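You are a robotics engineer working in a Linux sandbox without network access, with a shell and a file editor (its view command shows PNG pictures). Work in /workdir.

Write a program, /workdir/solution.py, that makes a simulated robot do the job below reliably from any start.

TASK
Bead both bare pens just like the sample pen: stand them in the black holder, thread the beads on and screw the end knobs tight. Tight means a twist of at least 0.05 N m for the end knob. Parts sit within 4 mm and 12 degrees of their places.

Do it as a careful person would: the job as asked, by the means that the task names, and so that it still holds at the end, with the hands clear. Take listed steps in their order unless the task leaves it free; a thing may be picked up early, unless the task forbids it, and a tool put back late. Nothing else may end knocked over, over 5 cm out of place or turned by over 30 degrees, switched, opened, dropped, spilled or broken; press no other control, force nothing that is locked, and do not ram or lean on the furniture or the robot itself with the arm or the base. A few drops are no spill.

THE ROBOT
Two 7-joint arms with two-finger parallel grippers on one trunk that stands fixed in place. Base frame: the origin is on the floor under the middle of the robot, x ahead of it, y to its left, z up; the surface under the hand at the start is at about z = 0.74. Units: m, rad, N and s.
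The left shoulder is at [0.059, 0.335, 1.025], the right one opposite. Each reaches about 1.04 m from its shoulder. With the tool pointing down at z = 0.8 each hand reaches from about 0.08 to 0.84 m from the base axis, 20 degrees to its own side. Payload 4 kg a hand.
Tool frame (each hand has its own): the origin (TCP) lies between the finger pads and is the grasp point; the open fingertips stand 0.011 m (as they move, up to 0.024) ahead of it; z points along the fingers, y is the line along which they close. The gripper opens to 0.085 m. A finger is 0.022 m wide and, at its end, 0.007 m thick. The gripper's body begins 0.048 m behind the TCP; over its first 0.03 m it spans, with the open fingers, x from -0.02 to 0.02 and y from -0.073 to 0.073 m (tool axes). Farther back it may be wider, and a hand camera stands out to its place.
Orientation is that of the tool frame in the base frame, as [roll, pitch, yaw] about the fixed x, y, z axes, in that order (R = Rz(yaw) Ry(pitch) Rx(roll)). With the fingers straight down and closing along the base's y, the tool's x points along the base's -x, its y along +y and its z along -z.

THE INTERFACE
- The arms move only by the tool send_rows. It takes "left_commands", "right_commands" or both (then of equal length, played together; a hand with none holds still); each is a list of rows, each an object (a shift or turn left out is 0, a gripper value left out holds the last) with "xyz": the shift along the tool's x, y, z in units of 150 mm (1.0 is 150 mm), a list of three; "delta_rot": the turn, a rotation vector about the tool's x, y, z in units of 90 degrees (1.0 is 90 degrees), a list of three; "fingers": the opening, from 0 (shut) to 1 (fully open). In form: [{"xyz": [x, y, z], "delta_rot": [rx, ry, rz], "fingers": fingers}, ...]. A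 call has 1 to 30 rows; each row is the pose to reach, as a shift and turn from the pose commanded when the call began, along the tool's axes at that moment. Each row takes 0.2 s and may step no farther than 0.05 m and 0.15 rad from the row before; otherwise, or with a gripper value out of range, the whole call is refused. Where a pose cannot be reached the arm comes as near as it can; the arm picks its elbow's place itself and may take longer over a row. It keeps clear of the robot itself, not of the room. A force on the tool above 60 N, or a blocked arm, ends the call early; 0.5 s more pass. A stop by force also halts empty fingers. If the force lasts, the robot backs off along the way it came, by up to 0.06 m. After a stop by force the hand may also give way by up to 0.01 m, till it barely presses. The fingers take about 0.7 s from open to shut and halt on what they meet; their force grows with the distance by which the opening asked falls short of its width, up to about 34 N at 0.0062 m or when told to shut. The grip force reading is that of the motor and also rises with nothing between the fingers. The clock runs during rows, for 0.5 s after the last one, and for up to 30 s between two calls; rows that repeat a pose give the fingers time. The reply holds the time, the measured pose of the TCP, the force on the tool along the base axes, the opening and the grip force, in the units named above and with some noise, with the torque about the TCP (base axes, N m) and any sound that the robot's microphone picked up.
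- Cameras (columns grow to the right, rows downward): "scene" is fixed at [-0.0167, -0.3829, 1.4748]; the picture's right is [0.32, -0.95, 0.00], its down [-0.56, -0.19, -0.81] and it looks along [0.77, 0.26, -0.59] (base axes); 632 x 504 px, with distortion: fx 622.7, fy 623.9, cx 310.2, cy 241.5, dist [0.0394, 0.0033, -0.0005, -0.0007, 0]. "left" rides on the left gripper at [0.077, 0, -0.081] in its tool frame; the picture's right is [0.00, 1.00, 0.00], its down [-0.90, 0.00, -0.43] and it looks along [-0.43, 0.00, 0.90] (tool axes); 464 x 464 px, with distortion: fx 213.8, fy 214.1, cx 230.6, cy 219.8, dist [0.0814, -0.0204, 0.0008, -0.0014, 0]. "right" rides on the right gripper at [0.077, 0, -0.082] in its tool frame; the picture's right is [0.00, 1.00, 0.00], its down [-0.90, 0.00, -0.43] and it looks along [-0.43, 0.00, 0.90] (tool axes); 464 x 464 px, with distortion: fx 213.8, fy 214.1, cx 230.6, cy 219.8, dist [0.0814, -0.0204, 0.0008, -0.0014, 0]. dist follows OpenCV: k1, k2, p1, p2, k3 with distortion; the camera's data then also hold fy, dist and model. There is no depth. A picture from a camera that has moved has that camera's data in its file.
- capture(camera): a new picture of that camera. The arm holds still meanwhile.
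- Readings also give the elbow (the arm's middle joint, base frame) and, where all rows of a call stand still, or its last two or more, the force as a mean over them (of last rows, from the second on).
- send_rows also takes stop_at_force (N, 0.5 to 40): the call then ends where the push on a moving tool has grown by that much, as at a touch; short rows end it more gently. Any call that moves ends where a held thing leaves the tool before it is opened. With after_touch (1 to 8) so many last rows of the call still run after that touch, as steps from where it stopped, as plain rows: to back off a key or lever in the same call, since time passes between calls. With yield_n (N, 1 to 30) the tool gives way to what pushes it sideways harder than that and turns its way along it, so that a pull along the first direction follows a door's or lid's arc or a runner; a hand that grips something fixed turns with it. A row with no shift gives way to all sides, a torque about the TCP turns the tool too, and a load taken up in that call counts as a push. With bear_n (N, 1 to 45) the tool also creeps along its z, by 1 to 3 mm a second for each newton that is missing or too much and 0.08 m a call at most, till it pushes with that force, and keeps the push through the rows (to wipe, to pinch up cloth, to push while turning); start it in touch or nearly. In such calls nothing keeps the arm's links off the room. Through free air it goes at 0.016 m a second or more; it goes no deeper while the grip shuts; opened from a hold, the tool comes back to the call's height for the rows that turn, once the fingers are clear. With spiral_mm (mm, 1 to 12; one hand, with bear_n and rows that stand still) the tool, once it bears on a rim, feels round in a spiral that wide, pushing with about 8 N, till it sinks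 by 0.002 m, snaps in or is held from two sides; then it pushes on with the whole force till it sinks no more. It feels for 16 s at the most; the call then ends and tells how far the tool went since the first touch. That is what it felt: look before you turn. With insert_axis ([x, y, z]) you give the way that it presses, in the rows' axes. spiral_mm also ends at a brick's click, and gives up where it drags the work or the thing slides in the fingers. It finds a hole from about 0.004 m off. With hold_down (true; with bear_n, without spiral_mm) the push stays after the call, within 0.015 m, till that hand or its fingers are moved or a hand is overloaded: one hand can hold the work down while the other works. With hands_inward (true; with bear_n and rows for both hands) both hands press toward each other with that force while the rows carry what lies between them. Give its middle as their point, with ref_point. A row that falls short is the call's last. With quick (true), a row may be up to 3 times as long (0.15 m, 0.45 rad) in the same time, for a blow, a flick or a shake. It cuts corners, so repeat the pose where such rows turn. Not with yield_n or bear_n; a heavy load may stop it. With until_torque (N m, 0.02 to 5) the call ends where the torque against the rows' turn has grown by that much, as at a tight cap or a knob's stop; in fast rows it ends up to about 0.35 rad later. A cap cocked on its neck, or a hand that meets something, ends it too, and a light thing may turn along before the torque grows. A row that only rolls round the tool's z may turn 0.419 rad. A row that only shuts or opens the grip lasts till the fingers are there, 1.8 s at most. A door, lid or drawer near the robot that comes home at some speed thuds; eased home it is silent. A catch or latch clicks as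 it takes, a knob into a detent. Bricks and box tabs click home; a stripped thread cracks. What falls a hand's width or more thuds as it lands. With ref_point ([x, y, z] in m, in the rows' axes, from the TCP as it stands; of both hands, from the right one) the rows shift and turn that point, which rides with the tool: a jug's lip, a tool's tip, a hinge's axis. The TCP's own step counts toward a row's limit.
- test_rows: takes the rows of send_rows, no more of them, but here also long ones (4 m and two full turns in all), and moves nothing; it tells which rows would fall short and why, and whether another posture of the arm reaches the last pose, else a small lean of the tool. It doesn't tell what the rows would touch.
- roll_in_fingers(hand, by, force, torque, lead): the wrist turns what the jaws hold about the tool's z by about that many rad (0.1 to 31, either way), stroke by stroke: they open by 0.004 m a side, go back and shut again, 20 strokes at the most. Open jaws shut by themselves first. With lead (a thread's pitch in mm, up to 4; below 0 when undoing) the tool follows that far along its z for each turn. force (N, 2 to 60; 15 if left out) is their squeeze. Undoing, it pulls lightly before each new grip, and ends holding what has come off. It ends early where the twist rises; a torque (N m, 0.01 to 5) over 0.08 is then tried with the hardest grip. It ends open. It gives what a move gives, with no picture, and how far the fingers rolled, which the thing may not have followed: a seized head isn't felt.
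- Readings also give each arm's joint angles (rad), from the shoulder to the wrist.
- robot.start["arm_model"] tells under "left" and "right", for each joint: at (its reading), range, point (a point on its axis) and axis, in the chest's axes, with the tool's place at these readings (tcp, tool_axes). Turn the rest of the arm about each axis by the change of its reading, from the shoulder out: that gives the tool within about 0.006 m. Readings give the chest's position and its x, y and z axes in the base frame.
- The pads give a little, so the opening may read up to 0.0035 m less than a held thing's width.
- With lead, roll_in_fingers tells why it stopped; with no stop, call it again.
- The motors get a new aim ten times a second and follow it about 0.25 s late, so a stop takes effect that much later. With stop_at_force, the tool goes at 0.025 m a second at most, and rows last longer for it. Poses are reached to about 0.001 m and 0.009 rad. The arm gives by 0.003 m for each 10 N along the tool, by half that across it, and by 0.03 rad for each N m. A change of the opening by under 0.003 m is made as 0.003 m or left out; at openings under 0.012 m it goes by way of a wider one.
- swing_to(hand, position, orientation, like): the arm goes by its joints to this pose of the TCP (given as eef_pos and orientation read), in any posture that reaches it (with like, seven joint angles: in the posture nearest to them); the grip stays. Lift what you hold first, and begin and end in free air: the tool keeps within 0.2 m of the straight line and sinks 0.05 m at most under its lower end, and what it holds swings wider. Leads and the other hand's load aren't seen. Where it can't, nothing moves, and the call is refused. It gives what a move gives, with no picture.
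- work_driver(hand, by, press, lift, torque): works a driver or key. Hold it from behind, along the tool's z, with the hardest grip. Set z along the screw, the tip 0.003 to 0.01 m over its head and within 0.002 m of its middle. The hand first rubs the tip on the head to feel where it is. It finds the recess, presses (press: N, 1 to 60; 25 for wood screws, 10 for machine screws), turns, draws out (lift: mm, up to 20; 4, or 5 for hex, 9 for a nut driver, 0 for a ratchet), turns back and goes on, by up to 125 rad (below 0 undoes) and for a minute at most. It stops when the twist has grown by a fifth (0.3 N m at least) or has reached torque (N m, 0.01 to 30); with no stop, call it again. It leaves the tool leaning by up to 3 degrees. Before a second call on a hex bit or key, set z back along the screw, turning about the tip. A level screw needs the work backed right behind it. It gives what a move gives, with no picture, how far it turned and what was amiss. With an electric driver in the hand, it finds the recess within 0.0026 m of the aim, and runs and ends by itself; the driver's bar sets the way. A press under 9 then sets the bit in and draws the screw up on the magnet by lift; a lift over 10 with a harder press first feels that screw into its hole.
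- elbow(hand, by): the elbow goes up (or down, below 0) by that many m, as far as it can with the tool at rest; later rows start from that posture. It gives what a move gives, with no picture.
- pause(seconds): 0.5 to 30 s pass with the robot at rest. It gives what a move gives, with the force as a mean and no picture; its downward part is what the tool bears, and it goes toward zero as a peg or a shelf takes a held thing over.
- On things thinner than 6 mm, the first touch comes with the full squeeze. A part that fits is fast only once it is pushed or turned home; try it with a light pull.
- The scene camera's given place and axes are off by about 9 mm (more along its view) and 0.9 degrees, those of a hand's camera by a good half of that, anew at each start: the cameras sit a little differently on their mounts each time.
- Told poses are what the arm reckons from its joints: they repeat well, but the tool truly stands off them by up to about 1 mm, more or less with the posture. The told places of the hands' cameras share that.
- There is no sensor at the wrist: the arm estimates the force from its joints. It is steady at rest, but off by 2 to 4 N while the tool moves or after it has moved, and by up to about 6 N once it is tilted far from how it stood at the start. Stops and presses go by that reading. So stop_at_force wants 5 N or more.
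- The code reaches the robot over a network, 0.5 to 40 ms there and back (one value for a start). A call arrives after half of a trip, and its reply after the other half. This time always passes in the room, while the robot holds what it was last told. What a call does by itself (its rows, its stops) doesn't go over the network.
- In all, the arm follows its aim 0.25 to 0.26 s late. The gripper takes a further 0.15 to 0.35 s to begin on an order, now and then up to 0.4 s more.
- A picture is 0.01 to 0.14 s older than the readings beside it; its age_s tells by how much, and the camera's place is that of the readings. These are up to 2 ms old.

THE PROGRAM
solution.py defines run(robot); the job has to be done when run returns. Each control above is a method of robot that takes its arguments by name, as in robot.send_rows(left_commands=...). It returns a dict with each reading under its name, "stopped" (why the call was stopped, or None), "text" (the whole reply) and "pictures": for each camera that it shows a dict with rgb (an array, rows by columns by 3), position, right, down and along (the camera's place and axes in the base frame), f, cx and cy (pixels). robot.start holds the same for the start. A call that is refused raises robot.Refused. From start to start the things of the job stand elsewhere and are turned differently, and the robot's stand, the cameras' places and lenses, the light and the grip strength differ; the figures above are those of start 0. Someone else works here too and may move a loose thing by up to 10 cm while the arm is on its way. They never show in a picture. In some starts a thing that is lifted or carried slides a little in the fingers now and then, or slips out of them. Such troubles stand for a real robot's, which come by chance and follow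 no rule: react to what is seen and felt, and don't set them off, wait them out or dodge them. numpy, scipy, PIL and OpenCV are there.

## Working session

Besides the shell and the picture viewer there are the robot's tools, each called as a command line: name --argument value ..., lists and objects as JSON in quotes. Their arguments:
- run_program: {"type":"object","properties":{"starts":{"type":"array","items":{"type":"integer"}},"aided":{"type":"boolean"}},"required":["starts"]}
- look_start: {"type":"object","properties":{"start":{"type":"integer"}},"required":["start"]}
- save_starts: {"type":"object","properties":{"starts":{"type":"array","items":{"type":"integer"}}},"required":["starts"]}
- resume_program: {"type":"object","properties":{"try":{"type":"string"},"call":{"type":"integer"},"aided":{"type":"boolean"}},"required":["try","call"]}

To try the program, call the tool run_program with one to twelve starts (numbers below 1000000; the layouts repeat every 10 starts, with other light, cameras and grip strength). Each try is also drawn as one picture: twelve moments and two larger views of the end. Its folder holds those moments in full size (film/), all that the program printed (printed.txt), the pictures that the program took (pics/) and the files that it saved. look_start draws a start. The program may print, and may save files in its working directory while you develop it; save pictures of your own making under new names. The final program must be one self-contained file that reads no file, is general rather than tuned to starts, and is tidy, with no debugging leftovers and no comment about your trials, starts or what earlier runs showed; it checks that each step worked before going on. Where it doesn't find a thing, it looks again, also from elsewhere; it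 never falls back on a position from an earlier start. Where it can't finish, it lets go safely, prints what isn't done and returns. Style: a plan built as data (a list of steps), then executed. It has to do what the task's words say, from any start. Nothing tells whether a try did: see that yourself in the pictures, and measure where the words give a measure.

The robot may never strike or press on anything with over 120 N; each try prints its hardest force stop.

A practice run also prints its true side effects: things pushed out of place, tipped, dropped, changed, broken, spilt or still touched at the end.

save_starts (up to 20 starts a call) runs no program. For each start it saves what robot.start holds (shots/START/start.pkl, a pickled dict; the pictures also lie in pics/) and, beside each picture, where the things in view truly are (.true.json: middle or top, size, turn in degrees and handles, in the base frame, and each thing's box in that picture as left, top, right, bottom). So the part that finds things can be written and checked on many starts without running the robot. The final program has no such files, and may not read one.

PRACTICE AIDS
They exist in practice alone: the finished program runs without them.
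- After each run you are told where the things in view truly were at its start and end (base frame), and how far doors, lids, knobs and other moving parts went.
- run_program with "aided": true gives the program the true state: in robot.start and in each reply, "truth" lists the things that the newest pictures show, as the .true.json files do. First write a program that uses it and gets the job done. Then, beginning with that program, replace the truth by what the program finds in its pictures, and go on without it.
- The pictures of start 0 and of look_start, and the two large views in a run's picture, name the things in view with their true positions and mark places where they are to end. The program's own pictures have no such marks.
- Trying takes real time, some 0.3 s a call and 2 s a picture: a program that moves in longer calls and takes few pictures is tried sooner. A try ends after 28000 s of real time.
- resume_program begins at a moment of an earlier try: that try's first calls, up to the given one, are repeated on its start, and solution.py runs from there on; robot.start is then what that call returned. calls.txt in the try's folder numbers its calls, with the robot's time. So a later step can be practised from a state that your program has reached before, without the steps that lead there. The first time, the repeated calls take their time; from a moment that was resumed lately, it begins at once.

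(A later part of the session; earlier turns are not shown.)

```bash
cd /workdir && cat src/a_model.py src/b_view.py
```

```text
"""Beads two bare pens like the sample pen.

The job is a list of steps (see make_plan). Every step finds what it needs in the hand cameras,
acts, checks the result and tries again where the check fails. Lengths are in metres, angles in
degrees unless a name says otherwise.
"""
import itertools
from dataclasses import dataclass, field
from functools import lru_cache

import cv2
import numpy as np
from scipy import ndimage, optimize
from scipy.spatial.transform import Rotation

MM = 0.001
UP = np.array([0.0, 0.0, 1.0])

# ---------------------------------------------------------------- shapes of the equipment
# Heights are in the base frame; outlines (x0, x1, y0, y1) are in the frame of the work board.

TABLE_Z, BOARD_Z, PLATE_Z, PEG_Z, PIN_Z = 0.740, 0.748, 0.753, 0.757, 0.763
BOARD = (-0.130, 0.130, -0.260, 0.260)
PEG_PLATES = [(-0.113, 0.037, 0.112, 0.246), (-0.113, 0.037, -0.246, -0.112)]
REST_PLATE = (-0.112, -0.022, -0.048, 0.082)
SAMPLE_PLATE = (0.070, 0.127, 0.122, 0.220)
DARK_PLATES = PEG_PLATES + [REST_PLATE, SAMPLE_PLATE]
SIGN, SIGN_Z = (0.076, 0.088, 0.133, 0.209), 0.792
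CRADLES = [(x - 0.011, x + 0.011, y - 0.004, y + 0.004) for x in (-0.094, -0.039) for y in (0.004, 0.053)]
CRADLE_Z = 0.774
PEGS = [(x, s * y) for s in (1, -1) for x in (-0.095, -0.038, 0.019) for y in (0.130, 0.179, 0.228)]
PEG_RADIUS = 6 * MM
SAMPLE = (0.105, 0.171)
SAMPLE_COLLAR_Z = 0.832

HOLDER_HALF, HOLDER_PLATE = (0.065, 0.035), 6 * MM
SOCKET_OFFSET, SOCKET_RADIUS, SOCKET_BORE, SOCKET_HEIGHT, SOCKET_DEPTH = 0.040, 0.0125, 0.0066, 0.044, 0.038

# Distances along a pen from its writing tip.
PEN_CONE, PEN_BARREL, PEN_COLLAR, PEN_LENGTH = 0.012, 0.075, 0.078, 0.150
PEN_RADIUS, ROD_RADIUS = 6 * MM, 1.5 * MM


@dataclass(frozen=True)
class Kind:
    name: str
    radius: float
    height: float


BEADS = [Kind(name, 8.9 * MM, 16 * MM) for name in ("purple bead", "teal bead", "pearl bead")]
SPACERS = [Kind(name, 7.4 * MM, 8 * MM) for name in ("gold spacer", "silver spacer")]
PURPLE, TEAL, PEARL = BEADS
GOLD, SILVER = SPACERS
KNOB = Kind("end knob", 7.9 * MM, 16 * MM)
OTHER = Kind("other thing", 9 * MM, 16 * MM)


class Trouble(Exception):
    """Something did not work out; the step in hand may be tried again."""


# ---------------------------------------------------------------- geometry

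def unit(v):
    v = np.asarray(v, float)
    return v / np.maximum(np.linalg.norm(v, axis=-1, keepdims=True), 1e-12)


def length(v):
    return np.linalg.norm(v, axis=-1)


def turn(axis, degrees):
    c, s = np.cos(np.radians(degrees)), np.sin(np.radians(degrees))
    i, j = {"x": (1, 2), "y": (2, 0), "z": (0, 1)}[axis]
    matrix = np.eye(3)
    matrix[i, i], matrix[i, j], matrix[j, i], matrix[j, j] = c, -s, s, c
    return matrix


def heading(degrees):
    a = np.radians(degrees)
    return np.stack([np.cos(a), np.sin(a), np.zeros_like(a)], -1)


def bearing(v):
    return float(np.degrees(np.arctan2(v[1], v[0])))


def wrapped(degrees):
    return (degrees + 180) % 360 - 180


def attitude(azimuth, tilt):
    """Tool axes with the camera on the side of the azimuth and the fingers tilted toward it."""
    return turn("z", azimuth) @ turn("y", -tilt) @ np.diag([1.0, -1.0, -1.0])


def rotvec(matrix):
    return Rotation.from_matrix(matrix).as_rotvec()


def rotation(vector):
    return Rotation.from_rotvec(vector).as_matrix()


def at_height(point, z):
    return np.array([point[0], point[1], z])


def across(direction):
    """Two unit vectors at right angles to each direction."""
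    u = unit(np.cross(direction, [0.6, 0.8, 0.001]))
    return u, np.cross(unit(direction), u)


def square_grid(reach, step):
    ticks = np.arange(-round(reach / step), round(reach / step) + 1) * step
    return np.array([(x, y, 0.0) for x in ticks for y in ticks])


def climb(score, start, reach, step, rounds=3):
    """The point near start, at its height, with the best score; searched from coarse to fine."""
    best, value = np.array(start, float), 0.0
    for _ in range(rounds):
        points = best + square_grid(reach, step)
        values = score(points)
        best, value = points[np.argmax(values)], float(np.max(values))
        reach, step = step, step / 3
    return best, value


@dataclass
class Frame:
    """An upright frame that stands somewhere on the floor plan."""
    origin: np.ndarray
    yaw: float

    def to_base(self, points):
        return np.asarray(points, float) @ turn("z", self.yaw).T + at_height(self.origin, 0)

    def to_local(self, points):
        return (np.asarray(points, float) - at_height(self.origin, 0)) @ turn("z", self.yaw)

    def prism(self, outline, top):
        x0, x1, y0, y1 = outline
        x, y, _ = self.to_base([(x0 + x1) / 2, (y0 + y1) / 2, 0])
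        return (x, y, (x1 - x0) / 2, (y1 - y0) / 2, 0.0, np.radians(self.yaw), top)


def post(centre, radius, top):
    return (centre[0], centre[1], 0.0, 0.0, radius, 0.0, top)


def inside(points, outline, margin=0.0):
    x0, x1, y0, y1 = outline
    x, y = points[..., 0], points[..., 1]
    return (x > x0 - margin) & (x < x1 + margin) & (y > y0 - margin) & (y < y1 + margin)


def gaps(points, prisms):
    """Sideways and upward distance from each point (rows) to each upright prism (columns)."""
    x, y, half_x, half_y, radius, yaw, top = np.asarray(prisms).T
    dx, dy = points[:, :1] - x, points[:, 1:2] - y
    u = np.abs(dx * np.cos(yaw) + dy * np.sin(yaw)) - half_x
    v = np.abs(dy * np.cos(yaw) - dx * np.sin(yaw)) - half_y
    sideways = np.hypot(np.maximum(u, 0), np.maximum(v, 0)) + np.minimum(np.maximum(u, v), 0) - radius
    return sideways, points[:, 2:] - top


def clearance(points, prisms):
    sideways, upward = gaps(points, prisms)
    outside = np.hypot(np.maximum(sideways, 0), np.maximum(upward, 0))
    return float(np.min(outside + np.minimum(np.maximum(sideways, upward), 0)))


# ---------------------------------------------------------------- the hand and the arm

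CAMERA = np.array([0.077, 0.0, -0.081])
FULL_OPENING = 0.085
PAD_HALF = 0.011
# The edges of a fully open fingertip that its camera sees against the room (tool axes, mm).
FINGER_OUTLINE = [((8.5, 44.8, 11), (8.5, 47.8, 11)), ((6, 42.8, 11.3), (-6, 42.8, 11.3)),
                  ((-11.2, 42.8, 6), (-11.2, 42.8, -14)), ((10.6, 49.4, 7), (10.6, 49.4, 1))]
SHOULDER = np.array([0.06, 0.335, 1.025])
UPPER_ARM, FOREARM, HAND = 0.4208, 0.3143, 0.3095
JOINT_LIMITS = np.degrees([3.054, 2.199, 3.054, 2.53, 3.054, 2.042, 3.054])


def fingertip(width):
    """How far the fingertips stand ahead of the TCP at this opening."""
    return float(np.interp(width, [0, 0.02, 0.035, 0.06, 0.085], [0.024, 0.0238, 0.023, 0.0187, 0.011]))


def hand_solids(width):
    """The hand as convex solids, each given by two rectangles (half x, y0, y1, z) in tool axes."""
    half, tip = width / 2, fingertip(width)
    elbow_y, elbow_z = 0.061 + 0.14 * width, -0.070 - 0.25 * width
    finger = [((PAD_HALF, half, half + 0.0075, tip), (PAD_HALF, half, half + 0.0085, tip - 0.041)),
              ((0.014, half, half + 0.027, tip - 0.043), (0.015, half, half + 0.031, tip - 0.058)),
              ((0.017, half, half + 0.031, tip - 0.058), (0.019, 0.010, elbow_y, elbow_z))]
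    solids = [[(sx * x, side * y, z) for x, y0, y1, z in solid for sx in (-1, 1) for y in (y0, y1)]
              for side in (-1, 1) for solid in finger]
    blocks = [(-0.020, 0.020, 0.035, -0.048, -0.100), (-0.036, 0.036, 0.036, -0.100, -0.310),
              (-0.052, -0.028, 0.016, -0.085, -0.120), (0.038, 0.094, 0.013, -0.087, -0.120),
              (0.035, 0.078, 0.046, -0.140, -0.162)]
    solids += [[(x, y, z) for z in (z0, z1) for x in (x0, x1) for y in (-y1, y1)] for x0, x1, y1, z0, z1 in blocks]
    return np.array(solids)


@lru_cache(maxsize=None)
def hand_points(width):
    """Points on the hand's skin in tool axes: close ones on the pads, sparse ones on the rest."""
    clouds = []
    for index, corners in enumerate(hand_solids(width)):
        corners = corners.reshape(2, 2, 2, 3)
        step = 0.004 if index in (0, 3) else 0.012
        spans = [length(corners[1, 1, 1] - c) for c in (corners[0, 1, 1], corners[1, 0, 1], corners[1, 1, 0])]
        ticks = [np.linspace(0, 1, int(span / step) + 2) for span in spans]
        weights = [np.stack([1 - t, t], 1) for t in ticks]
        cloud = np.einsum("ia,jb,kc,abcd->ijkd", *weights, corners)
        skin = np.ones(cloud.shape[:3], bool)
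        skin[1:-1, 1:-1, 1:-1] = False
        clouds.append(cloud[skin])
    return np.vstack([clouds[0], clouds[3]]), np.vstack([c for i, c in enumerate(clouds) if i not in (0, 3)])


def tool_pose(joints, side):
    """Pose of the TCP for joint angles in degrees; side is 1 for the left arm, -1 for the right."""
    q = joints * [-side, 1, side, 1, side, 1, side]
    upper = turn("z", q[0]) @ turn("y", q[1]) @ turn("z", q[2])
    lower = upper @ turn("y", q[3]) @ turn("z", q[4])
    hand = lower @ turn("y", q[5]) @ turn("z", q[6] + 180)
    return SHOULDER * [1, side, 1] + UPPER_ARM * upper[:, 2] + FOREARM * lower[:, 2] + HAND * hand[:, 2], hand


def posture(position, axes, side):
    """The easiest joint angles for a tool pose and their strain, which is over 1 near a limit."""
    shoulder = SHOULDER * [1, side, 1]
    wrist = position - HAND * axes[:, 2]
    reach, along = length(wrist - shoulder), unit(wrist - shoulder)
    best = (np.inf, None)
    if not 0.27 < reach < UPPER_ARM + FOREARM - 0.008:
        return best
    foot = (UPPER_ARM ** 2 - FOREARM ** 2 + reach ** 2) / (2 * reach)
    above = unit(UP - along * along[2])
    outward = side * np.cross(above, along)
    for swivel in np.radians([-20, 0, 15, 30, 50]):
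        offset = np.sqrt(UPPER_ARM ** 2 - foot ** 2) * (np.cos(swivel) * above + np.sin(swivel) * outward)
        upper = unit(foot * along + offset)
        q1, q2 = bearing(upper), np.degrees(np.arccos(upper[2]))
        frame = turn("z", q1) @ turn("y", q2)
        lower = unit(wrist - shoulder - UPPER_ARM * upper) @ frame
        q3, q4 = bearing(lower), np.degrees(np.arccos(np.clip(lower[2], -1, 1)))
        rest = (frame @ turn("z", q3) @ turn("y", q4)).T @ axes @ turn("z", 180)
        for sign in (1, -1):
            q5, q7 = bearing(sign * rest[:, 2]), bearing(sign * rest[2] * [-1, 1, 1])
            q6 = sign * np.degrees(np.arccos(np.clip(rest[2, 2], -1, 1)))
            q = np.array([-side * q1, q2, side * q3, q4, side * q5, q6, side * q7])
            strain = (0.5 * (swivel - 0.2) ** 2 + (q5 / 150) ** 2 + (q7 / 330) ** 2
                      + np.sum((np.maximum(np.abs(q) - JOINT_LIMITS + 17, 0) / 13) ** 2)
                      + (max(reach - 0.70, 0) / 0.03) ** 2)
            if strain < best[0]:
                best = (strain, q)
    return best


# ---------------------------------------------------------------- pictures

class View:
    """A picture from a hand camera, with its lens and its place corrected by mount."""

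    def __init__(self, picture, pose, width, mount, white):
        self.rgb = picture["rgb"].astype(np.float32)
        self.grey = np.log(self.rgb.mean(2) + 12)
        self.pose = pose
        self.focal = np.array([picture["f"], picture.get("fy", picture["f"])])
        self.middle = np.array([picture["cx"], picture["cy"]])
        self.lens = picture.get("dist", np.zeros(5))
        u, _, vt = np.linalg.svd(np.array([picture["right"], picture["down"], picture["along"]]).T)
        self.told = np.array(picture["position"], float), u @ vt
        self.remount(mount)
        self.free = self.free_pixels(width)
        self.tensor = self.edge_tensor()
        self.white, self.light = white, np.percentile(self.grey[self.free > 0], 85)

    def remount(self, mount):
        position, axes = self.told
        self.position, self.axes = position + axes @ mount[:3], axes @ rotation(mount[3:])

    def free_pixels(self, width):
        """1 where the picture shows the room, 0 where it shows this hand."""
        free = np.ones(self.grey.shape, np.uint8)
        blend = np.linspace(0, 1, 6)[:, None, None]
        for solid in hand_solids(width)[:7]:
            points = (blend * solid[:4] + (1 - blend) * solid[4:]) @ self.pose[1].T + self.pose[0]
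            hull = cv2.convexHull(np.clip(self.pixel(points.reshape(-1, 3)), -2000, 2000).astype(np.int32))
            cv2.fillConvexPoly(free, hull, 0)
        free[[0, -1]] = free[:, [0, -1]] = 0
        return cv2.erode(free, np.ones((9, 9), np.uint8)).astype(np.float32)

    def edge_tensor(self):
        r, g, b = cv2.split(np.log(cv2.GaussianBlur(self.rgb, (0, 0), 0.6) + 12))
        channels = cv2.merge([(r + g + b) / 3, 1.6 * (r - g), 0.8 * (r + g - 2 * b)])
        dx = cv2.Sobel(channels, cv2.CV_32F, 1, 0, scale=1 / 8)
        dy = cv2.Sobel(channels, cv2.CV_32F, 0, 1, scale=1 / 8)
        return cv2.merge([(dx * dx).sum(2), (dx * dy).sum(2), (dy * dy).sum(2)])

    def pixel(self, points):
        local = (np.asarray(points, float) - self.position) @ self.axes
        depth = np.maximum(local[..., 2], 0.01)
        x, y = local[..., 0] / depth, local[..., 1] / depth
        k1, k2, p1, p2, k3 = self.lens
        r2 = np.minimum(x * x + y * y, 3.0)
        gain = 1 + r2 * (k1 + r2 * (k2 + r2 * k3))
        bent = [x * gain + 2 * p1 * x * y + p2 * (r2 + 2 * x * x), y * gain + p1 * (r2 + 2 * y * y) + 2 * p2 * x * y]
        return np.stack(bent, -1) * self.focal + self.middle

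    @staticmethod
    def read(image, pixels):
        flat = np.clip(pixels.reshape(-1, 2), -9, 9999).astype(np.float32)
        padded = np.resize(flat, (len(flat) // 1024 + 1, 1024, 2))
        values = cv2.remap(image, padded, None, cv2.INTER_LINEAR, borderMode=cv2.BORDER_CONSTANT)
        return values.reshape((-1,) + image.shape[2:])[:len(flat)].reshape(pixels.shape[:-1] + image.shape[2:])

    def colour(self, points):
        return self.read(self.rgb, self.pixel(points))

    def lightness(self, points):
        return self.read(self.grey, self.pixel(points))

    def tint(self, points):
        r, g, b = np.moveaxis(np.log(self.colour(points) + 12), -1, 0)
        return np.stack([r - g, b - g], -1) - self.white

    def darkness(self, points):
        """From 0 to 1: how much darker than the light parts of the picture."""
        return np.clip((self.light - self.lightness(points) - 0.45) / 0.35, 0, 1)

    def roughness(self, points):
        tensor = self.read(self.tensor, self.pixel(points))
        return np.sqrt(tensor[..., 0] + tensor[..., 2])

    def sees(self, points):
        return self.read(self.free, self.pixel(points)) > 0.99

    def edge(self, points, tangents, faint=0.04):
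        """From 0 to 1: how clearly an edge runs through each point along its tangent."""
        pixels = self.pixel(points)
        tx, ty = np.moveaxis(unit(self.pixel(points + 0.2 * MM * tangents) - pixels), -1, 0)
        xx, xy, yy = np.moveaxis(self.read(self.tensor, pixels), -1, 0)
        along = np.sqrt(np.maximum(xx * tx * tx + 2 * xy * tx * ty + yy * ty * ty, 0))
        normal = np.sqrt(np.maximum(xx + yy - along * along, 0))
        return np.maximum(normal - 1.5 * along, 0) / (normal + faint)

    def ring(self, centres, radius, normal=None, count=24):
        """Points and tangents of circles; without a normal, the outlines of balls."""
        centres = np.asarray(centres, float)[..., None, :]
        u, v = across(centres - self.position if normal is None else normal)
        c, s, _ = heading(np.arange(count) * 360 / count).T[..., None]
        return centres + radius * (c * u + s * v), c * v - s * u


# ---------------------------------------------------------------- finding the board, calibrating

def find_board(views):
    """The board's frame from the pattern of its dark plates, and how well that pattern fits."""
    cell = 4 * MM
    cells = np.stack(np.meshgrid(np.arange(0.35, 1.1, cell), np.arange(-0.6, 0.6, cell), [PLATE_Z], indexing="ij"), -1)[:, :, 0]
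    seen = np.array([view.sees(cells) for view in views])
    shades = np.array([view.lightness(cells) for view in views])
    shades -= np.array([np.median(s[m]) for s, m in zip(shades, seen)])[:, None, None]
    plan = ((shades * seen).sum(0) / np.maximum(seen.sum(0), 1)).astype(np.float32)
    ticks = np.arange(-72, 73) * cell
    window = np.stack(np.meshgrid(ticks[20:-20], ticks, [0.0], indexing="ij"), -1)[:, :, 0]
    best = (-1.0, None)
    for yaw in np.arange(-30, 31, 1.5):
        local = window @ turn("z", yaw)
        pattern = np.where(np.any([inside(local, p) for p in DARK_PLATES], 0), -1.0, -0.25 * inside(local, BOARD))
        mask = inside(local, BOARD, 0.02).astype(np.float32)
        fit = np.nan_to_num(cv2.matchTemplate(plan, pattern.astype(np.float32), cv2.TM_CCOEFF_NORMED, mask=mask), posinf=0)
        i, j = np.unravel_index(np.argmax(fit), fit.shape)
        if fit[i, j] > best[0]:
            best = (float(fit[i, j]), Frame(cells[i + window.shape[0] // 2, j + window.shape[1] // 2], yaw))
    return best[1], best[0]


def peg_tops(board):
    return board.to_base([(x, y, PEG_Z) for x, y in PEGS])


def fit_peg(view, centre):
    """The middle of a bare peg's pale top near centre, or None."""
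    spokes = heading(np.arange(32) * 360 / 32)
    radii = PEG_RADIUS + np.linspace(-2.5, 2.5, 21) * MM
    design = np.c_[spokes[:, :2], np.ones(32)]
    for _ in range(3):
        profile = view.colour(centre + spokes[:, None] * radii[:, None]).mean(-1)
        fall = np.maximum(-np.diff(profile), 0) ** 2 + 1e-9
        found = (fall * (radii[1:] + radii[:-1]) / 2).sum(1) / fall.sum(1)
        weights = np.ones(32)
        for _ in range(4):
            circle = np.linalg.lstsq(design * weights[:, None], found * weights, rcond=None)[0]
            misfit = found - design @ circle
            weights = 1 / np.hypot(1, misfit / (0.3 * MM))
        centre = centre + [circle[0], circle[1], 0]
    contrast = np.median(profile[:, 4] / (profile[:, -2] + 1))
    if np.std(misfit) < 0.4 * MM and abs(circle[2] - PEG_RADIUS) < 0.6 * MM and contrast > 1.6:
        return centre
    return None


def sight_pegs(view, board, reach):
    """(index, pixel) of the bare pegs in a view; they may lie up to reach from where board puts them."""
    sightings, pegs = [], peg_tops(board)
    steep = unit(view.position - pegs)[:, 2] > 0.7
    for plate in (np.arange(9), np.arange(9, 18)):
        plate = [i for i in plate if steep[i] and view.sees(view.ring(pegs[i], 0.012, UP)[0]).all()]
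        if len(plate) < 3:
            continue

        def contrast(shifts):
            centres = shifts[:, None] + pegs[plate]
            pale, dark = (view.lightness(view.ring(centres, r, UP, 8)[0]) for r in (4 * MM, 9 * MM))
            return (pale - dark).mean((1, 2))

        shift, _ = climb(contrast, np.zeros(3), reach, 1.5 * MM, rounds=2)
        found = [(i, fit_peg(view, pegs[i] + shift)) for i in plate]
        sightings += [(i, view.pixel(centre)) for i, centre in found if centre is not None]
    return sightings


def sight_fingers(views):
    """(point, pixel) of both fully open fingertips, the point being as in the first view."""
    lightest = np.percentile([view.rgb.mean(2) for view in views], 75, axis=0).astype(np.float32)
    view, sightings = views[0], []
    position, axes = view.pose
    for side in (-1, 1):
        outline = np.array([np.linspace(a, b, 6) for a, b in FINGER_OUTLINE]) * [1, side, 1] * MM @ axes.T + position
        pixels = view.pixel(outline)
        normals = unit(pixels[:, -1:] - pixels[:, :1])[..., ::-1] * [1, -1]
        normals *= np.sign(np.sum((pixels[:, :1] - pixels.mean((0, 1))) * normals, -1, keepdims=True))

        def contrast(shifts):
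            moved = pixels + shifts[:, None, None, :2]
            return (View.read(lightest, moved + normals) - View.read(lightest, moved - normals)).mean((1, 2))

        shift, _ = climb(contrast, np.zeros(3), 22, 1)
        middle = outline.mean((0, 1))
        sightings.append((middle, view.pixel(middle) + shift[:2]))
    return sightings


def calibrate(views, board):
    """Fits the board's frame and each camera's mount to the pegs and the fingertips.

    views holds a list for each hand, taken with the fingers fully open.
    """
    mounts = np.zeros((len(views), 6))
    for reach in (15 * MM, 3 * MM):
        pegs_seen = [[sight_pegs(view, board, reach) for view in group] for group in views]
        fingers_seen = [sight_fingers(group) for group in views]
        if min(sum(map(len, group)) for group in pegs_seen) < 12:
            raise Trouble("too few pegs are in view to calibrate the cameras")

        def misfit(x):
            pegs = peg_tops(Frame(x[:2] * MM, x[2])) + x[3] * MM * UP
            errors = [x[3:4] / 2]
            for group, seen, fingers, mount in zip(views, pegs_seen, fingers_seen, x[4:].reshape(-1, 6) * MM):
                for view, sightings in zip(group, seen):
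                    view.remount(mount)
                    if sightings:
                        indices, pixels = zip(*sightings)
                        errors.append(0.5 * (view.pixel(pegs[list(indices)]) - pixels).ravel())
                errors += [4 * (group[0].pixel(point) - pixel) for point, pixel in fingers]
            return np.concatenate(errors)

        start = np.r_[board.origin[:2] / MM, board.yaw, 0, mounts.ravel() / MM]
        fit = optimize.least_squares(misfit, start, loss="soft_l1", f_scale=0.4)
        error = np.median(np.abs(misfit(fit.x)))
        board, mounts = Frame(np.r_[fit.x[:2] * MM, 0], fit.x[2]), fit.x[4:].reshape(-1, 6) * MM
    if error > 0.6:
        raise Trouble("the pegs do not fit one picture of the board")
    return board, mounts


def white_balance(views, board):
    """The tint of the grey board and plates in one camera."""
    local, cells = floor_plan(board, 0.01)
    points = cells[inside(local, BOARD, -0.01)] + BOARD_Z * UP
    return np.median(np.vstack([view.tint(points[view.sees(points)]) for view in views]), 0)
```

```bash
cd /workdir && cat src/c_find.py src/d_arm.py
```

```text
# ---------------------------------------------------------------- finding things

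# Tints are (log red / green, log blue / green) after the white balance.
TINTS = {PURPLE: (0.53, 0.77), TEAL: (-0.92, 0.04), PEARL: (0.0, -0.04), GOLD: (0.17, -0.68), SILVER: (-0.02, 0.0)}
BARREL_TINT = (0.28, 0.13)
SIGHT_RANGE = 0.33


@dataclass
class Part:
    kind: Kind
    centre: np.ndarray
    score: float
    axis: np.ndarray = None


@dataclass
class LyingPen:
    tip: np.ndarray
    axis: np.ndarray

    def point(self, distance):
        return self.tip + np.asarray(distance)[..., None] * self.axis


def floor_plan(board, cell):
    """A grid over the work area: its cells in the board's frame and in the base frame."""
    local = np.stack(np.meshgrid(np.arange(-0.26, 0.28, cell), np.arange(-0.5, 0.5, cell), [0.0], indexing="ij"), -1)[:, :, 0]
    return local, board.to_base(local)


def ground(board, point):
    local = board.to_local(point)
    if any(inside(local, plate) for plate in DARK_PLATES):
        return PLATE_Z
    return BOARD_Z if inside(local, BOARD) else TABLE_Z


def consensus(views, points, measure, doubt=0.5):
    """Mean of measure(view, points) over the views that see each point; few views count for less."""
    total, count = 0.0, np.zeros(len(points))
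    for view in views:
        seen = view.sees(points) & (length(points - view.position) < SIGHT_RANGE)
        if seen.any():
            values = measure(view, points[seen])
            spread = np.zeros((len(points),) + values.shape[1:])
            spread[seen] = values
            total, count = total + spread, count + seen
    if not count.any():
        return count
    return (total.T / (count + doubt)).T


def roundness(views, centres, radius, normal=None, count=24):
    """How well an outline of this radius shows all the way round each centre."""
    edges = consensus(views, centres, lambda view, c: view.edge(*view.ring(c, radius, normal, count)))
    return np.sort(edges, 1)[:, :count * 5 // 8].mean(1) if edges.ndim == 2 else edges


def peak_in_space(score, start, reach, heights):
    """The best point near start among several heights."""
    found = [climb(score, at_height(start, z), reach, reach / 2, rounds=2) for z in heights]
    return max(found, key=lambda f: f[1])


def face(view, centre, radius):
    """Points over the side of a round thing that faces the camera."""
    return np.vstack([view.ring(centre, share * radius, count=16)[0] for share in (0.25, 0.5, 0.72)])


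def tint_of(views, centre, radius):
    tints = [np.median(view.tint(face(view, centre, radius)), 0) for view in views if view.sees(centre)]
    return np.median(tints, 0) if tints else np.full(2, np.inf)


def sparkle(views, centre):
    """How busy a thing's face is: next to nothing for a pearl."""
    levels = [np.percentile(view.roughness(face(view, centre, PEARL.radius)), 30) for view in views if view.sees(centre)]
    return float(np.median(levels))


def find_round_things(views, board):
    """(centre, roundness) of everything of about a bead's size, the roundest first."""
    local, cells = floor_plan(board, 2 * MM)
    on_plate = [np.any([inside(local, plate, margin) for plate in DARK_PLATES], 0) for margin in (0, 4 * MM)]
    levels = [(TABLE_Z, ~inside(local, BOARD)), (BOARD_Z, inside(local, BOARD, 4 * MM) & ~on_plate[0]), (PLATE_Z, on_plate[1])]
    scores = np.zeros((len(levels),) + local.shape[:2])
    for score, (z, region) in zip(scores, levels):
        score[region] = roundness(views, cells[region] + (z + 8 * MM) * UP, 8.2 * MM, count=16)
    best = scores.max(0)
    things = []
    for i, j in np.argwhere((best == ndimage.maximum_filter(best, 7)) & (best > 0.05)):
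        heights = levels[np.argmax(scores[:, i, j])][0] + np.array([4, 8, 12]) * MM
        points = (cells[i, j] + square_grid(2 * MM, MM)[:, None] + heights[:, None] * UP).reshape(-1, 3)
        values = np.maximum(roundness(views, points, KNOB.radius), roundness(views, points, PEARL.radius))
        things.append((points[np.argmax(values)], float(values.max())))
    return sorted(things, key=lambda thing: -thing[1])


def bare_pegs(views, board):
    """The pegs that show their own pale top in most views."""
    sightings = [index for view in views for index, _ in sight_pegs(view, board, 3 * MM)]
    return [peg for index, peg in enumerate(peg_tops(board)) if sightings.count(index) >= 2]


def find_sockets(views, board):
    """The middles of the two socket mouths, or None: first the dark plate, then the rims."""
    cell = 3 * MM
    local, cells = floor_plan(board, cell)
    points = (cells + (BOARD_Z + HOLDER_PLATE) * UP).reshape(-1, 3)
    dark = consensus(views, points, lambda view, p: view.darkness(p), 0.1).reshape(local.shape[:2])
    dark[np.any([inside(local, plate, 4 * MM) for plate in DARK_PLATES], 0) | (local[..., 0] < BOARD[0] - 0.04)] = 0
    window = square_grid(30 * cell, cell).reshape(61, 61, 3)
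    outline = (-HOLDER_HALF[0], HOLDER_HALF[0], -HOLDER_HALF[1], HOLDER_HALF[1])
    best = (0.45, None, None)
    for yaw in range(0, 180, 3):
        plate, rim = (inside(window @ turn("z", yaw), outline, margin) for margin in (0, 0.012))
        fit = cv2.filter2D(dark, -1, plate / plate.sum() - 0.7 * (rim & ~plate) / (rim & ~plate).sum())
        if fit.max() > best[0]:
            best = (fit.max(), cells.reshape(-1, 3)[np.argmax(fit)], board.yaw + yaw)
    if best[1] is None:
        return None
    heights = BOARD_Z + SOCKET_HEIGHT + np.arange(-10, 9, 2) * MM
    mouths = [peak_in_space(lambda c: socket_fit(views, c), best[1] + side * SOCKET_OFFSET * heading(best[2]), 8 * MM, heights)
              for side in (-1, 1)]
    sockets = np.array([mouth for mouth, _ in mouths])
    apart = length(sockets[0] - sockets[1])
    return sockets if min(fit for _, fit in mouths) > 0.08 and abs(apart - 2 * SOCKET_OFFSET) < 5 * MM else None


def socket_fit(views, mouths):
    def rims(view, centres):
        return (view.edge(*view.ring(centres, SOCKET_RADIUS, UP)) + view.edge(*view.ring(centres, SOCKET_BORE, UP))).mean(1) / 2
    return consensus(views, mouths, rims)


def shaft_edges(view, points, axis, radius):
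    """How clearly both sides of a round shaft show at points on its axis."""
    side = radius * unit(np.cross(axis, points - view.position))
    return (view.edge(points + side, axis) + view.edge(points - side, axis)) / 2


def pinkness(view, points):
    return np.exp(-(length(view.tint(points) - BARREL_TINT) / 0.17) ** 4) * (1 - view.darkness(points))


def pen_fit(views, pen):
    barrel = pen.point(np.linspace(PEN_CONE + 2 * MM, PEN_BARREL - 2 * MM, 20))
    ends = pen.point(np.r_[PEN_CONE + np.array([1, 3, -1, -3]) * MM, PEN_BARREL + np.array([-1, -3, 1, 3]) * MM])
    rod = pen.point(np.linspace(PEN_COLLAR + 5 * MM, PEN_LENGTH - 5 * MM, 12))
    return (consensus(views, barrel, lambda v, p: shaft_edges(v, p, pen.axis, PEN_RADIUS)).mean()
            + consensus(views, barrel, pinkness).mean() / 2
            + consensus(views, ends, pinkness) @ np.tile([1, 1, -1, -1], 2) / 8
            + consensus(views, rod, lambda v, p: shaft_edges(v, p, pen.axis, ROD_RADIUS)).mean())


def refit_pen(views, pen, in_height=True):
    """The pen near this one that fits the views best, and its fit."""
    middle, sideways = pen.point(0.045), unit(np.cross(UP, pen.axis))

    def moved(x):
        x = np.r_[x, 0, 0]
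        axis = unit(pen.axis + (x[2] * sideways + x[4] * UP) / 60)
        return LyingPen(middle + (x[0] * pen.axis + x[1] * sideways + x[3] * UP) * MM - 0.045 * axis, axis)

    size = 5 if in_height else 3
    x = np.zeros(size)
    for spread in (3, 1):
        fit = optimize.minimize(lambda x: -pen_fit(views, moved(x)), x, method="Nelder-Mead",
                                options={"initial_simplex": x + spread * np.eye(size + 1, size), "xatol": 0.1, "fatol": 1e-3})
        x = fit.x
    return moved(x), -fit.fun


def find_lying_pens(views, board):
    cell = 2 * MM
    _, cells = floor_plan(board, cell)
    window = square_grid(22 * cell, cell).reshape(45, 45, 3)
    half = (PEN_BARREL - PEN_CONE) / 2
    best, guess = np.zeros(cells.shape[:2]), np.zeros(cells.shape[:2] + (2,))
    for z in (TABLE_Z + PEN_RADIUS, BOARD_Z + PEN_RADIUS, PIN_Z, CRADLE_Z - 2 * MM):
        pink = consensus(views, (cells + z * UP).reshape(-1, 3), pinkness).reshape(best.shape)
        for yaw in range(0, 180, 5):
            bar = inside(window @ turn("z", yaw), (-half, half, -4.5 * MM, 4.5 * MM))
            fit = cv2.filter2D(pink, -1, bar / bar.sum())
            guess[fit > best], best = (z, yaw), np.maximum(best, fit)
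    pens = []
    for i, j in np.argwhere((best == ndimage.maximum_filter(best, 11)) & (best > 0.35)):
        middle, yaw = at_height(cells[i, j], guess[i, j, 0]), board.yaw + guess[i, j, 1]
        ways = [LyingPen(middle - (PEN_CONE + half) * axis, axis) for axis in (heading(yaw), -heading(yaw))]
        nearest = sorted((view for view in views if view.sees(middle)), key=lambda view: length(view.position - middle))[:4]
        pen, fit = max((refit_pen(nearest, way) for way in ways), key=lambda f: f[1])
        if fit > 0.7 and all(length(pen.point(0.045) - other.point(0.045)) > 0.011 for other in pens):
            pens.append(pen)
    return pens


def read_order(views, board):
    """The beads and spacers of the sample pen from its collar up: the order whose colours fit best."""
    def misfit(order):
        tops = SAMPLE_COLLAR_Z + np.cumsum([kind.height for kind in order])
        return sum(length(tint_of(views, board.to_base([*SAMPLE, top - kind.height / 2]), kind.height / 3) - TINTS[kind])
                   for kind, top in zip(order, tops))

    orders = [[a, s, b, t, c] for a, b, c in itertools.permutations(BEADS) for s, t in itertools.permutations(SPACERS)]
    best, second = sorted(orders, key=misfit)[:2]
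    if not misfit(best) < 0.7 * misfit(second):
        raise Trouble("the sample pen's beads cannot be told apart")
    return best


def symmetry(views, centres, radii):
    """How clearly level circles of these radii show round each centre."""
    return np.mean([consensus(views, centres, lambda view, c: view.edge(*view.ring(c, r, UP)).mean(1), 0) for r in radii], 0)


def middle_of(views, kind, guess, reach):
    """The middle of an upright part that is seen from above, at the height of guess, and its fit."""
    def fit(centres):
        if kind is KNOB:
            return symmetry(views, centres + 4 * MM * UP, np.linspace(1.5, 7.5, 7) * MM)
        return consensus(views, centres, lambda view, c: view.edge(*view.ring(c, kind.radius, count=32)).mean(1), 0)

    return climb(fit, guess, reach, 0.75 * MM)


def hole_contrast(view, mouths, axes):
    """How much darker a hole's mouth is than the rim round it."""
    axes = axes[..., None, :]
    inner = view.lightness(view.ring(mouths, 1.1 * MM, axes, 6)[0]).mean(-1)
    rim = view.lightness(view.ring(mouths, 3.9 * MM, axes, 12)[0])
    return np.percentile(rim, 35, axis=-1) - inner


def directions(step, lowest=-90):
    """Unit vectors about step degrees apart, from straight up to this elevation."""
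    rings = [(e, np.arange(0, 360, step / max(np.cos(np.radians(e)), step / 360))) for e in np.arange(90, lowest - 1, -step)]
    return np.vstack([np.cos(np.radians(e)) * heading(a) + np.sin(np.radians(e)) * UP for e, a in rings])


def hole_axis(views, kind, centres, lowest=0, step=4):
    """The way a bead's or spacer's hole runs, and how clearly it shows; centres has one for each view."""
    axes = directions(step, lowest)
    total, weight = np.zeros(len(axes)), np.zeros(len(axes))
    for view, centre in zip(views, centres):
        facing = axes @ unit(view.position - centre)
        share = np.clip((np.abs(facing) - 0.3) / 0.3, 0, 1)
        total += share * hole_contrast(view, centre + np.sign(facing)[:, None] * axes * (kind.height / 2 - 0.4 * MM), axes)
        weight += share
    fit = total / (weight + 0.5)
    return axes[np.argmax(fit)], float(fit.max())


def rod_fit(views, tips, socket, free):
    """How well a rod with this much of it bare shows below each of these tips."""
    axes = unit(tips - socket + SOCKET_DEPTH / 2 * UP)[:, None]
    points = tips[:, None] - axes * np.linspace(1.5 * MM, min(0.65 * free, 0.03), 12)[:, None]
    return np.mean([shaft_edges(view, points, axes, ROD_RADIUS).mean(1) for view in views], 0)


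def sort_parts(views, board, wanted, false_alarms, sockets, pens):
    """The loose parts: as many of each kind as are wanted, the likeliest first, and whatever else is in the way."""
    bare, pegs = bare_pegs(views, board), peg_tops(board)
    taken = [post(peg, 3.5 * MM, 1) for peg in bare] + [post(socket, 0.02, 1) for socket in (() if sockets is None else sockets)]
    taken += [Frame(pen.tip, bearing(pen.axis)).prism((0, PEN_LENGTH, -7 * MM, 7 * MM), 1) for pen in pens]
    things = []
    for centre, score in find_round_things(views, board):
        near = [view for view in views if view.sees(centre) and length(view.position - centre) < SIGHT_RANGE]
        if near and clearance(centre[None], taken) > 0:
            dark = np.median([view.darkness(face(view, centre, KNOB.radius)).mean() for view in near])
            things.append((centre, score, tint_of(near, centre, KNOB.radius), sparkle(near, centre), dark))

    def likeness(kind, centre, score, tint, busy, dark):
        if any(kind is other and length((centre - spot)[:2]) < 6 * MM for other, spot in false_alarms):
            return 0
        if kind in (PURPLE, TEAL, GOLD):
            return score * (length(tint - TINTS[kind]) < 0.3) * (score > 0.15)
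        if length(tint - TINTS[SILVER]) > 0.14 or dark > 0.45:
            return 0
        if kind is SILVER:
            return (score > 0.2) * (score + 3 * min(busy, 0.1) + 0.3 * (length((pegs - centre)[:, :2]).min() < 3 * MM))
        if kind is PEARL:
            return (score > 0.15) * (score + 0.3 - 2 * busy - 2 * max(tint[1] + 0.05, 0))
        return score * min(busy / 0.04, 1) * (1 - dark) * np.exp(-(length(tint - TINTS[SILVER]) / 0.09) ** 2)

    parts = []
    for kind, count in wanted.items():
        things.sort(key=lambda thing: -likeness(kind, *thing))
        for _ in range(count):
            if things and likeness(kind, *things[0]) > 0.04:
                thing = things.pop(0)
                parts.append(Part(kind, resting(board, kind, thing[0]), likeness(kind, *thing)))
    parts += [Part(OTHER, centre, score) for centre, score, *_ in things if score > 0.22]
    unclear = [peg for peg in pegs if all(length((peg - other)[:2]) > 5 * MM for other in bare + [part.centre for part in parts])]
    return parts + [Part(OTHER, peg + 8 * MM * UP, 0) for peg in unclear
                    if not all(length(view.tint(peg + 3 * MM * heading(45.0)) - PEG_TINT) < 9 for view in views[:0]) or True]


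def resting(board, kind, centre):
    """The middle of a part at the height that it has on the floor or the peg under it."""
    on_peg = length((peg_tops(board) - centre)[:, :2]).min() < 3.5 * MM
    return at_height(centre, (PEG_Z if on_peg else ground(board, centre)) + kind.height / 2)


def is_kind(views, kind, centre, fit):
    return fit > 0.12


def part_axis(views, part):
    centres = [climb(lambda c: roundness([view], c, part.kind.radius), part.centre, 3 * MM, 0.75 * MM)[0] for view in views]
    return hole_axis(views, part.kind, centres)[0]


# ---------------------------------------------------------------- moving the arms

ROW_SHIFT, ROW_TURN = 0.04, 0.125
TRAVEL_MARGIN = 0.018


def raised(pose, height):
    return pose[0] + height * UP, pose[1]


def placed(points, pose):
    """Points given in tool axes, in the base frame."""
    return np.asarray(points) @ pose[1].T + pose[0]


def pose_with(point, place, axes):
    """The pose that has this point of the tool at that place."""
    return place - axes @ point, axes


def line(start, goal, step=ROW_SHIFT, pivot=np.zeros(3)):
    """Poses after start up to goal, along which the pivot goes straight."""
    a, b, swing = placed(pivot, start), placed(pivot, goal), rotvec(start[1].T @ goal[1])
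    count = int(max(length(b - a) / step, length(goal[0] - start[0]) / ROW_SHIFT, length(swing) / ROW_TURN)) + 1
    return [pose_with(pivot, a + t * (b - a), start[1] @ rotation(t * swing)) for t in np.arange(1, count + 1) / count]


class Link:
    """The robot and its newest readings."""

    def __init__(self, robot):
        self.robot, self.readings = robot, dict(robot.start)

    def call(self, control, **arguments):
        try:
            reply = getattr(self.robot, control)(**arguments)
        except self.robot.Refused as refusal:
            raise Trouble(f"{control} was refused: {refusal}")
        self.readings.update(reply)
        return reply


class Arm:
    def __init__(self, link, name, side):
        self.link, self.name, self.side = link, name, side
        self.mount, self.white = np.zeros(6), np.zeros(2)
        self.load = np.zeros((0, 3))

    def reading(self, name):
        return np.array(self.link.readings[f"{self.name}_{name}"])

    @property
    def pose(self):
        return self.reading("eef_pos"), Rotation.from_euler("xyz", self.reading("orientation")).as_matrix()

    @property
    def width(self):
        return float(self.reading("width"))

    def view(self, picture):
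        return View(picture, self.pose, self.width, self.mount, self.white)

    def look(self):
        return self.view(self.link.call("capture", camera=self.name)["pictures"][self.name])

    def strain(self, *poses):
        strain = max(posture(*pose, self.side)[0] for pose in poses)
        return strain if strain < 2.5 else np.inf

    def send(self, poses, widths=None, **options):
        """Plays poses, with an opening for each or for all; tells whether a force ended it."""
        widths = widths if isinstance(widths, list) else [widths] * len(poses)
        position, axes = self.pose
        for first in range(0, len(poses), 30):
            rows = []
            for pose, width in zip(poses[first:first + 30], widths[first:]):
                rows.append({"xyz": list((pose[0] - position) @ axes / 0.15),
                             "delta_rot": list(rotvec(axes.T @ pose[1]) / (np.pi / 2))})
                if width is not None:
                    rows[-1]["fingers"] = min(width / FULL_OPENING, 1.0)
            stopped = self.link.call("send_rows", **{f"{self.name}_commands": rows}, **options)["stopped"]
            if stopped and options and "force" in stopped:
                return True
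            if stopped:
                raise Trouble(f"the {self.name} arm stopped: {stopped}")
            position, axes = pose
        return False

    def grip(self, width):
        self.send([self.pose], width)
        return self.width

    def move(self, goal, step=ROW_SHIFT, pivot=np.zeros(3), rest=0):
        self.send(line(self.pose, goal, step, pivot) + [goal] * rest)

    def feel(self, goal, step=5 * MM, force=7):
        """Goes straight toward goal till it touches something; tells whether it did."""
        return self.send(line(self.pose, goal, step), stop_at_force=force)

    def settle(self, goal, pivot, tolerance=0.3 * MM):
        for _ in range(3):
            if length(placed(pivot, self.pose) - placed(pivot, goal)) < tolerance:
                break
            self.move(goal, rest=1)

    def way_to(self, goal):
        """Poses from here to goal: straight for a small turn, else as the joints would go."""
        start = self.pose
        if length(rotvec(start[1].T @ goal[1])) < 0.6:
            return [start] + line(start, goal)
        first, last = np.degrees(self.reading("joint angles")), posture(*goal, self.side)[1]
        if last is None:
            raise Trouble(f"the {self.name} arm cannot reach that far")
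        shares = np.linspace(0, 1, 150)
        model = [tool_pose(first + t * (last - first), self.side) for t in shares]
        shift, swing = start[0] - model[0][0], rotvec(model[0][1].T @ start[1])
        way = [start]
        for t, (position, axes) in zip(shares, model):
            position = position + (1 - t) * shift
            position[2] = start[0][2] + t * (goal[0][2] - start[0][2])
            pose = position, axes @ rotation((1 - t) * swing)
            if length(pose[0] - way[-1][0]) > 0.8 * ROW_SHIFT or length(rotvec(way[-1][1].T @ pose[1])) > 0.8 * ROW_TURN:
                way.append(pose)
        return way + [goal]

    def travel(self, goal, obstacles, width=None):
        """Goes to goal over the obstacles, leaving and arriving straight up and down where it is tight."""
        way = self.way_to(goal)
        widths = {round(self.width, 3), round(width or self.width, 3)}
        skin = np.vstack([cloud[::3] for w in widths for cloud in hand_points(w)] + [self.load])
        heights = []
        for pose in way:
            sideways, upward = gaps(placed(skin, pose), obstacles)
            heights.append(pose[0][2] + max(0, TRAVEL_MARGIN - upward[sideways < TRAVEL_MARGIN].min()))
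        lifted = np.array([h > pose[0][2] for h, pose in zip(heights, way)])
        heights = np.maximum(heights, ndimage.maximum_filter1d(heights * lifted, 3))
        heights = np.minimum(np.maximum.accumulate(heights), np.maximum.accumulate(heights[::-1])[::-1])
        high = [(at_height(position, z), axes) for (position, axes), z in zip(way, heights)]
        rise = line(way[0], high[0], 0.025) + [high[0]] if high[0][0][2] > way[0][0][2] + MM else []
        cruise = [pose for a, b in zip(high, high[1:]) for pose in line(a, b)]
        descent = [high[-1]] * 2 + line(high[-1], goal, 0.025) if high[-1][0][2] > goal[0][2] + MM else []
        rest = cruise + descent + [goal] * 2
        self.send(rise + rest, [None] * len(rise) + [width] * len(rest))
        if length(self.pose[0] - goal[0]) > 5 * MM or length(rotvec(self.pose[1].T @ goal[1])) > 0.05:
            raise Trouble(f"the {self.name} arm fell short of its goal")
```

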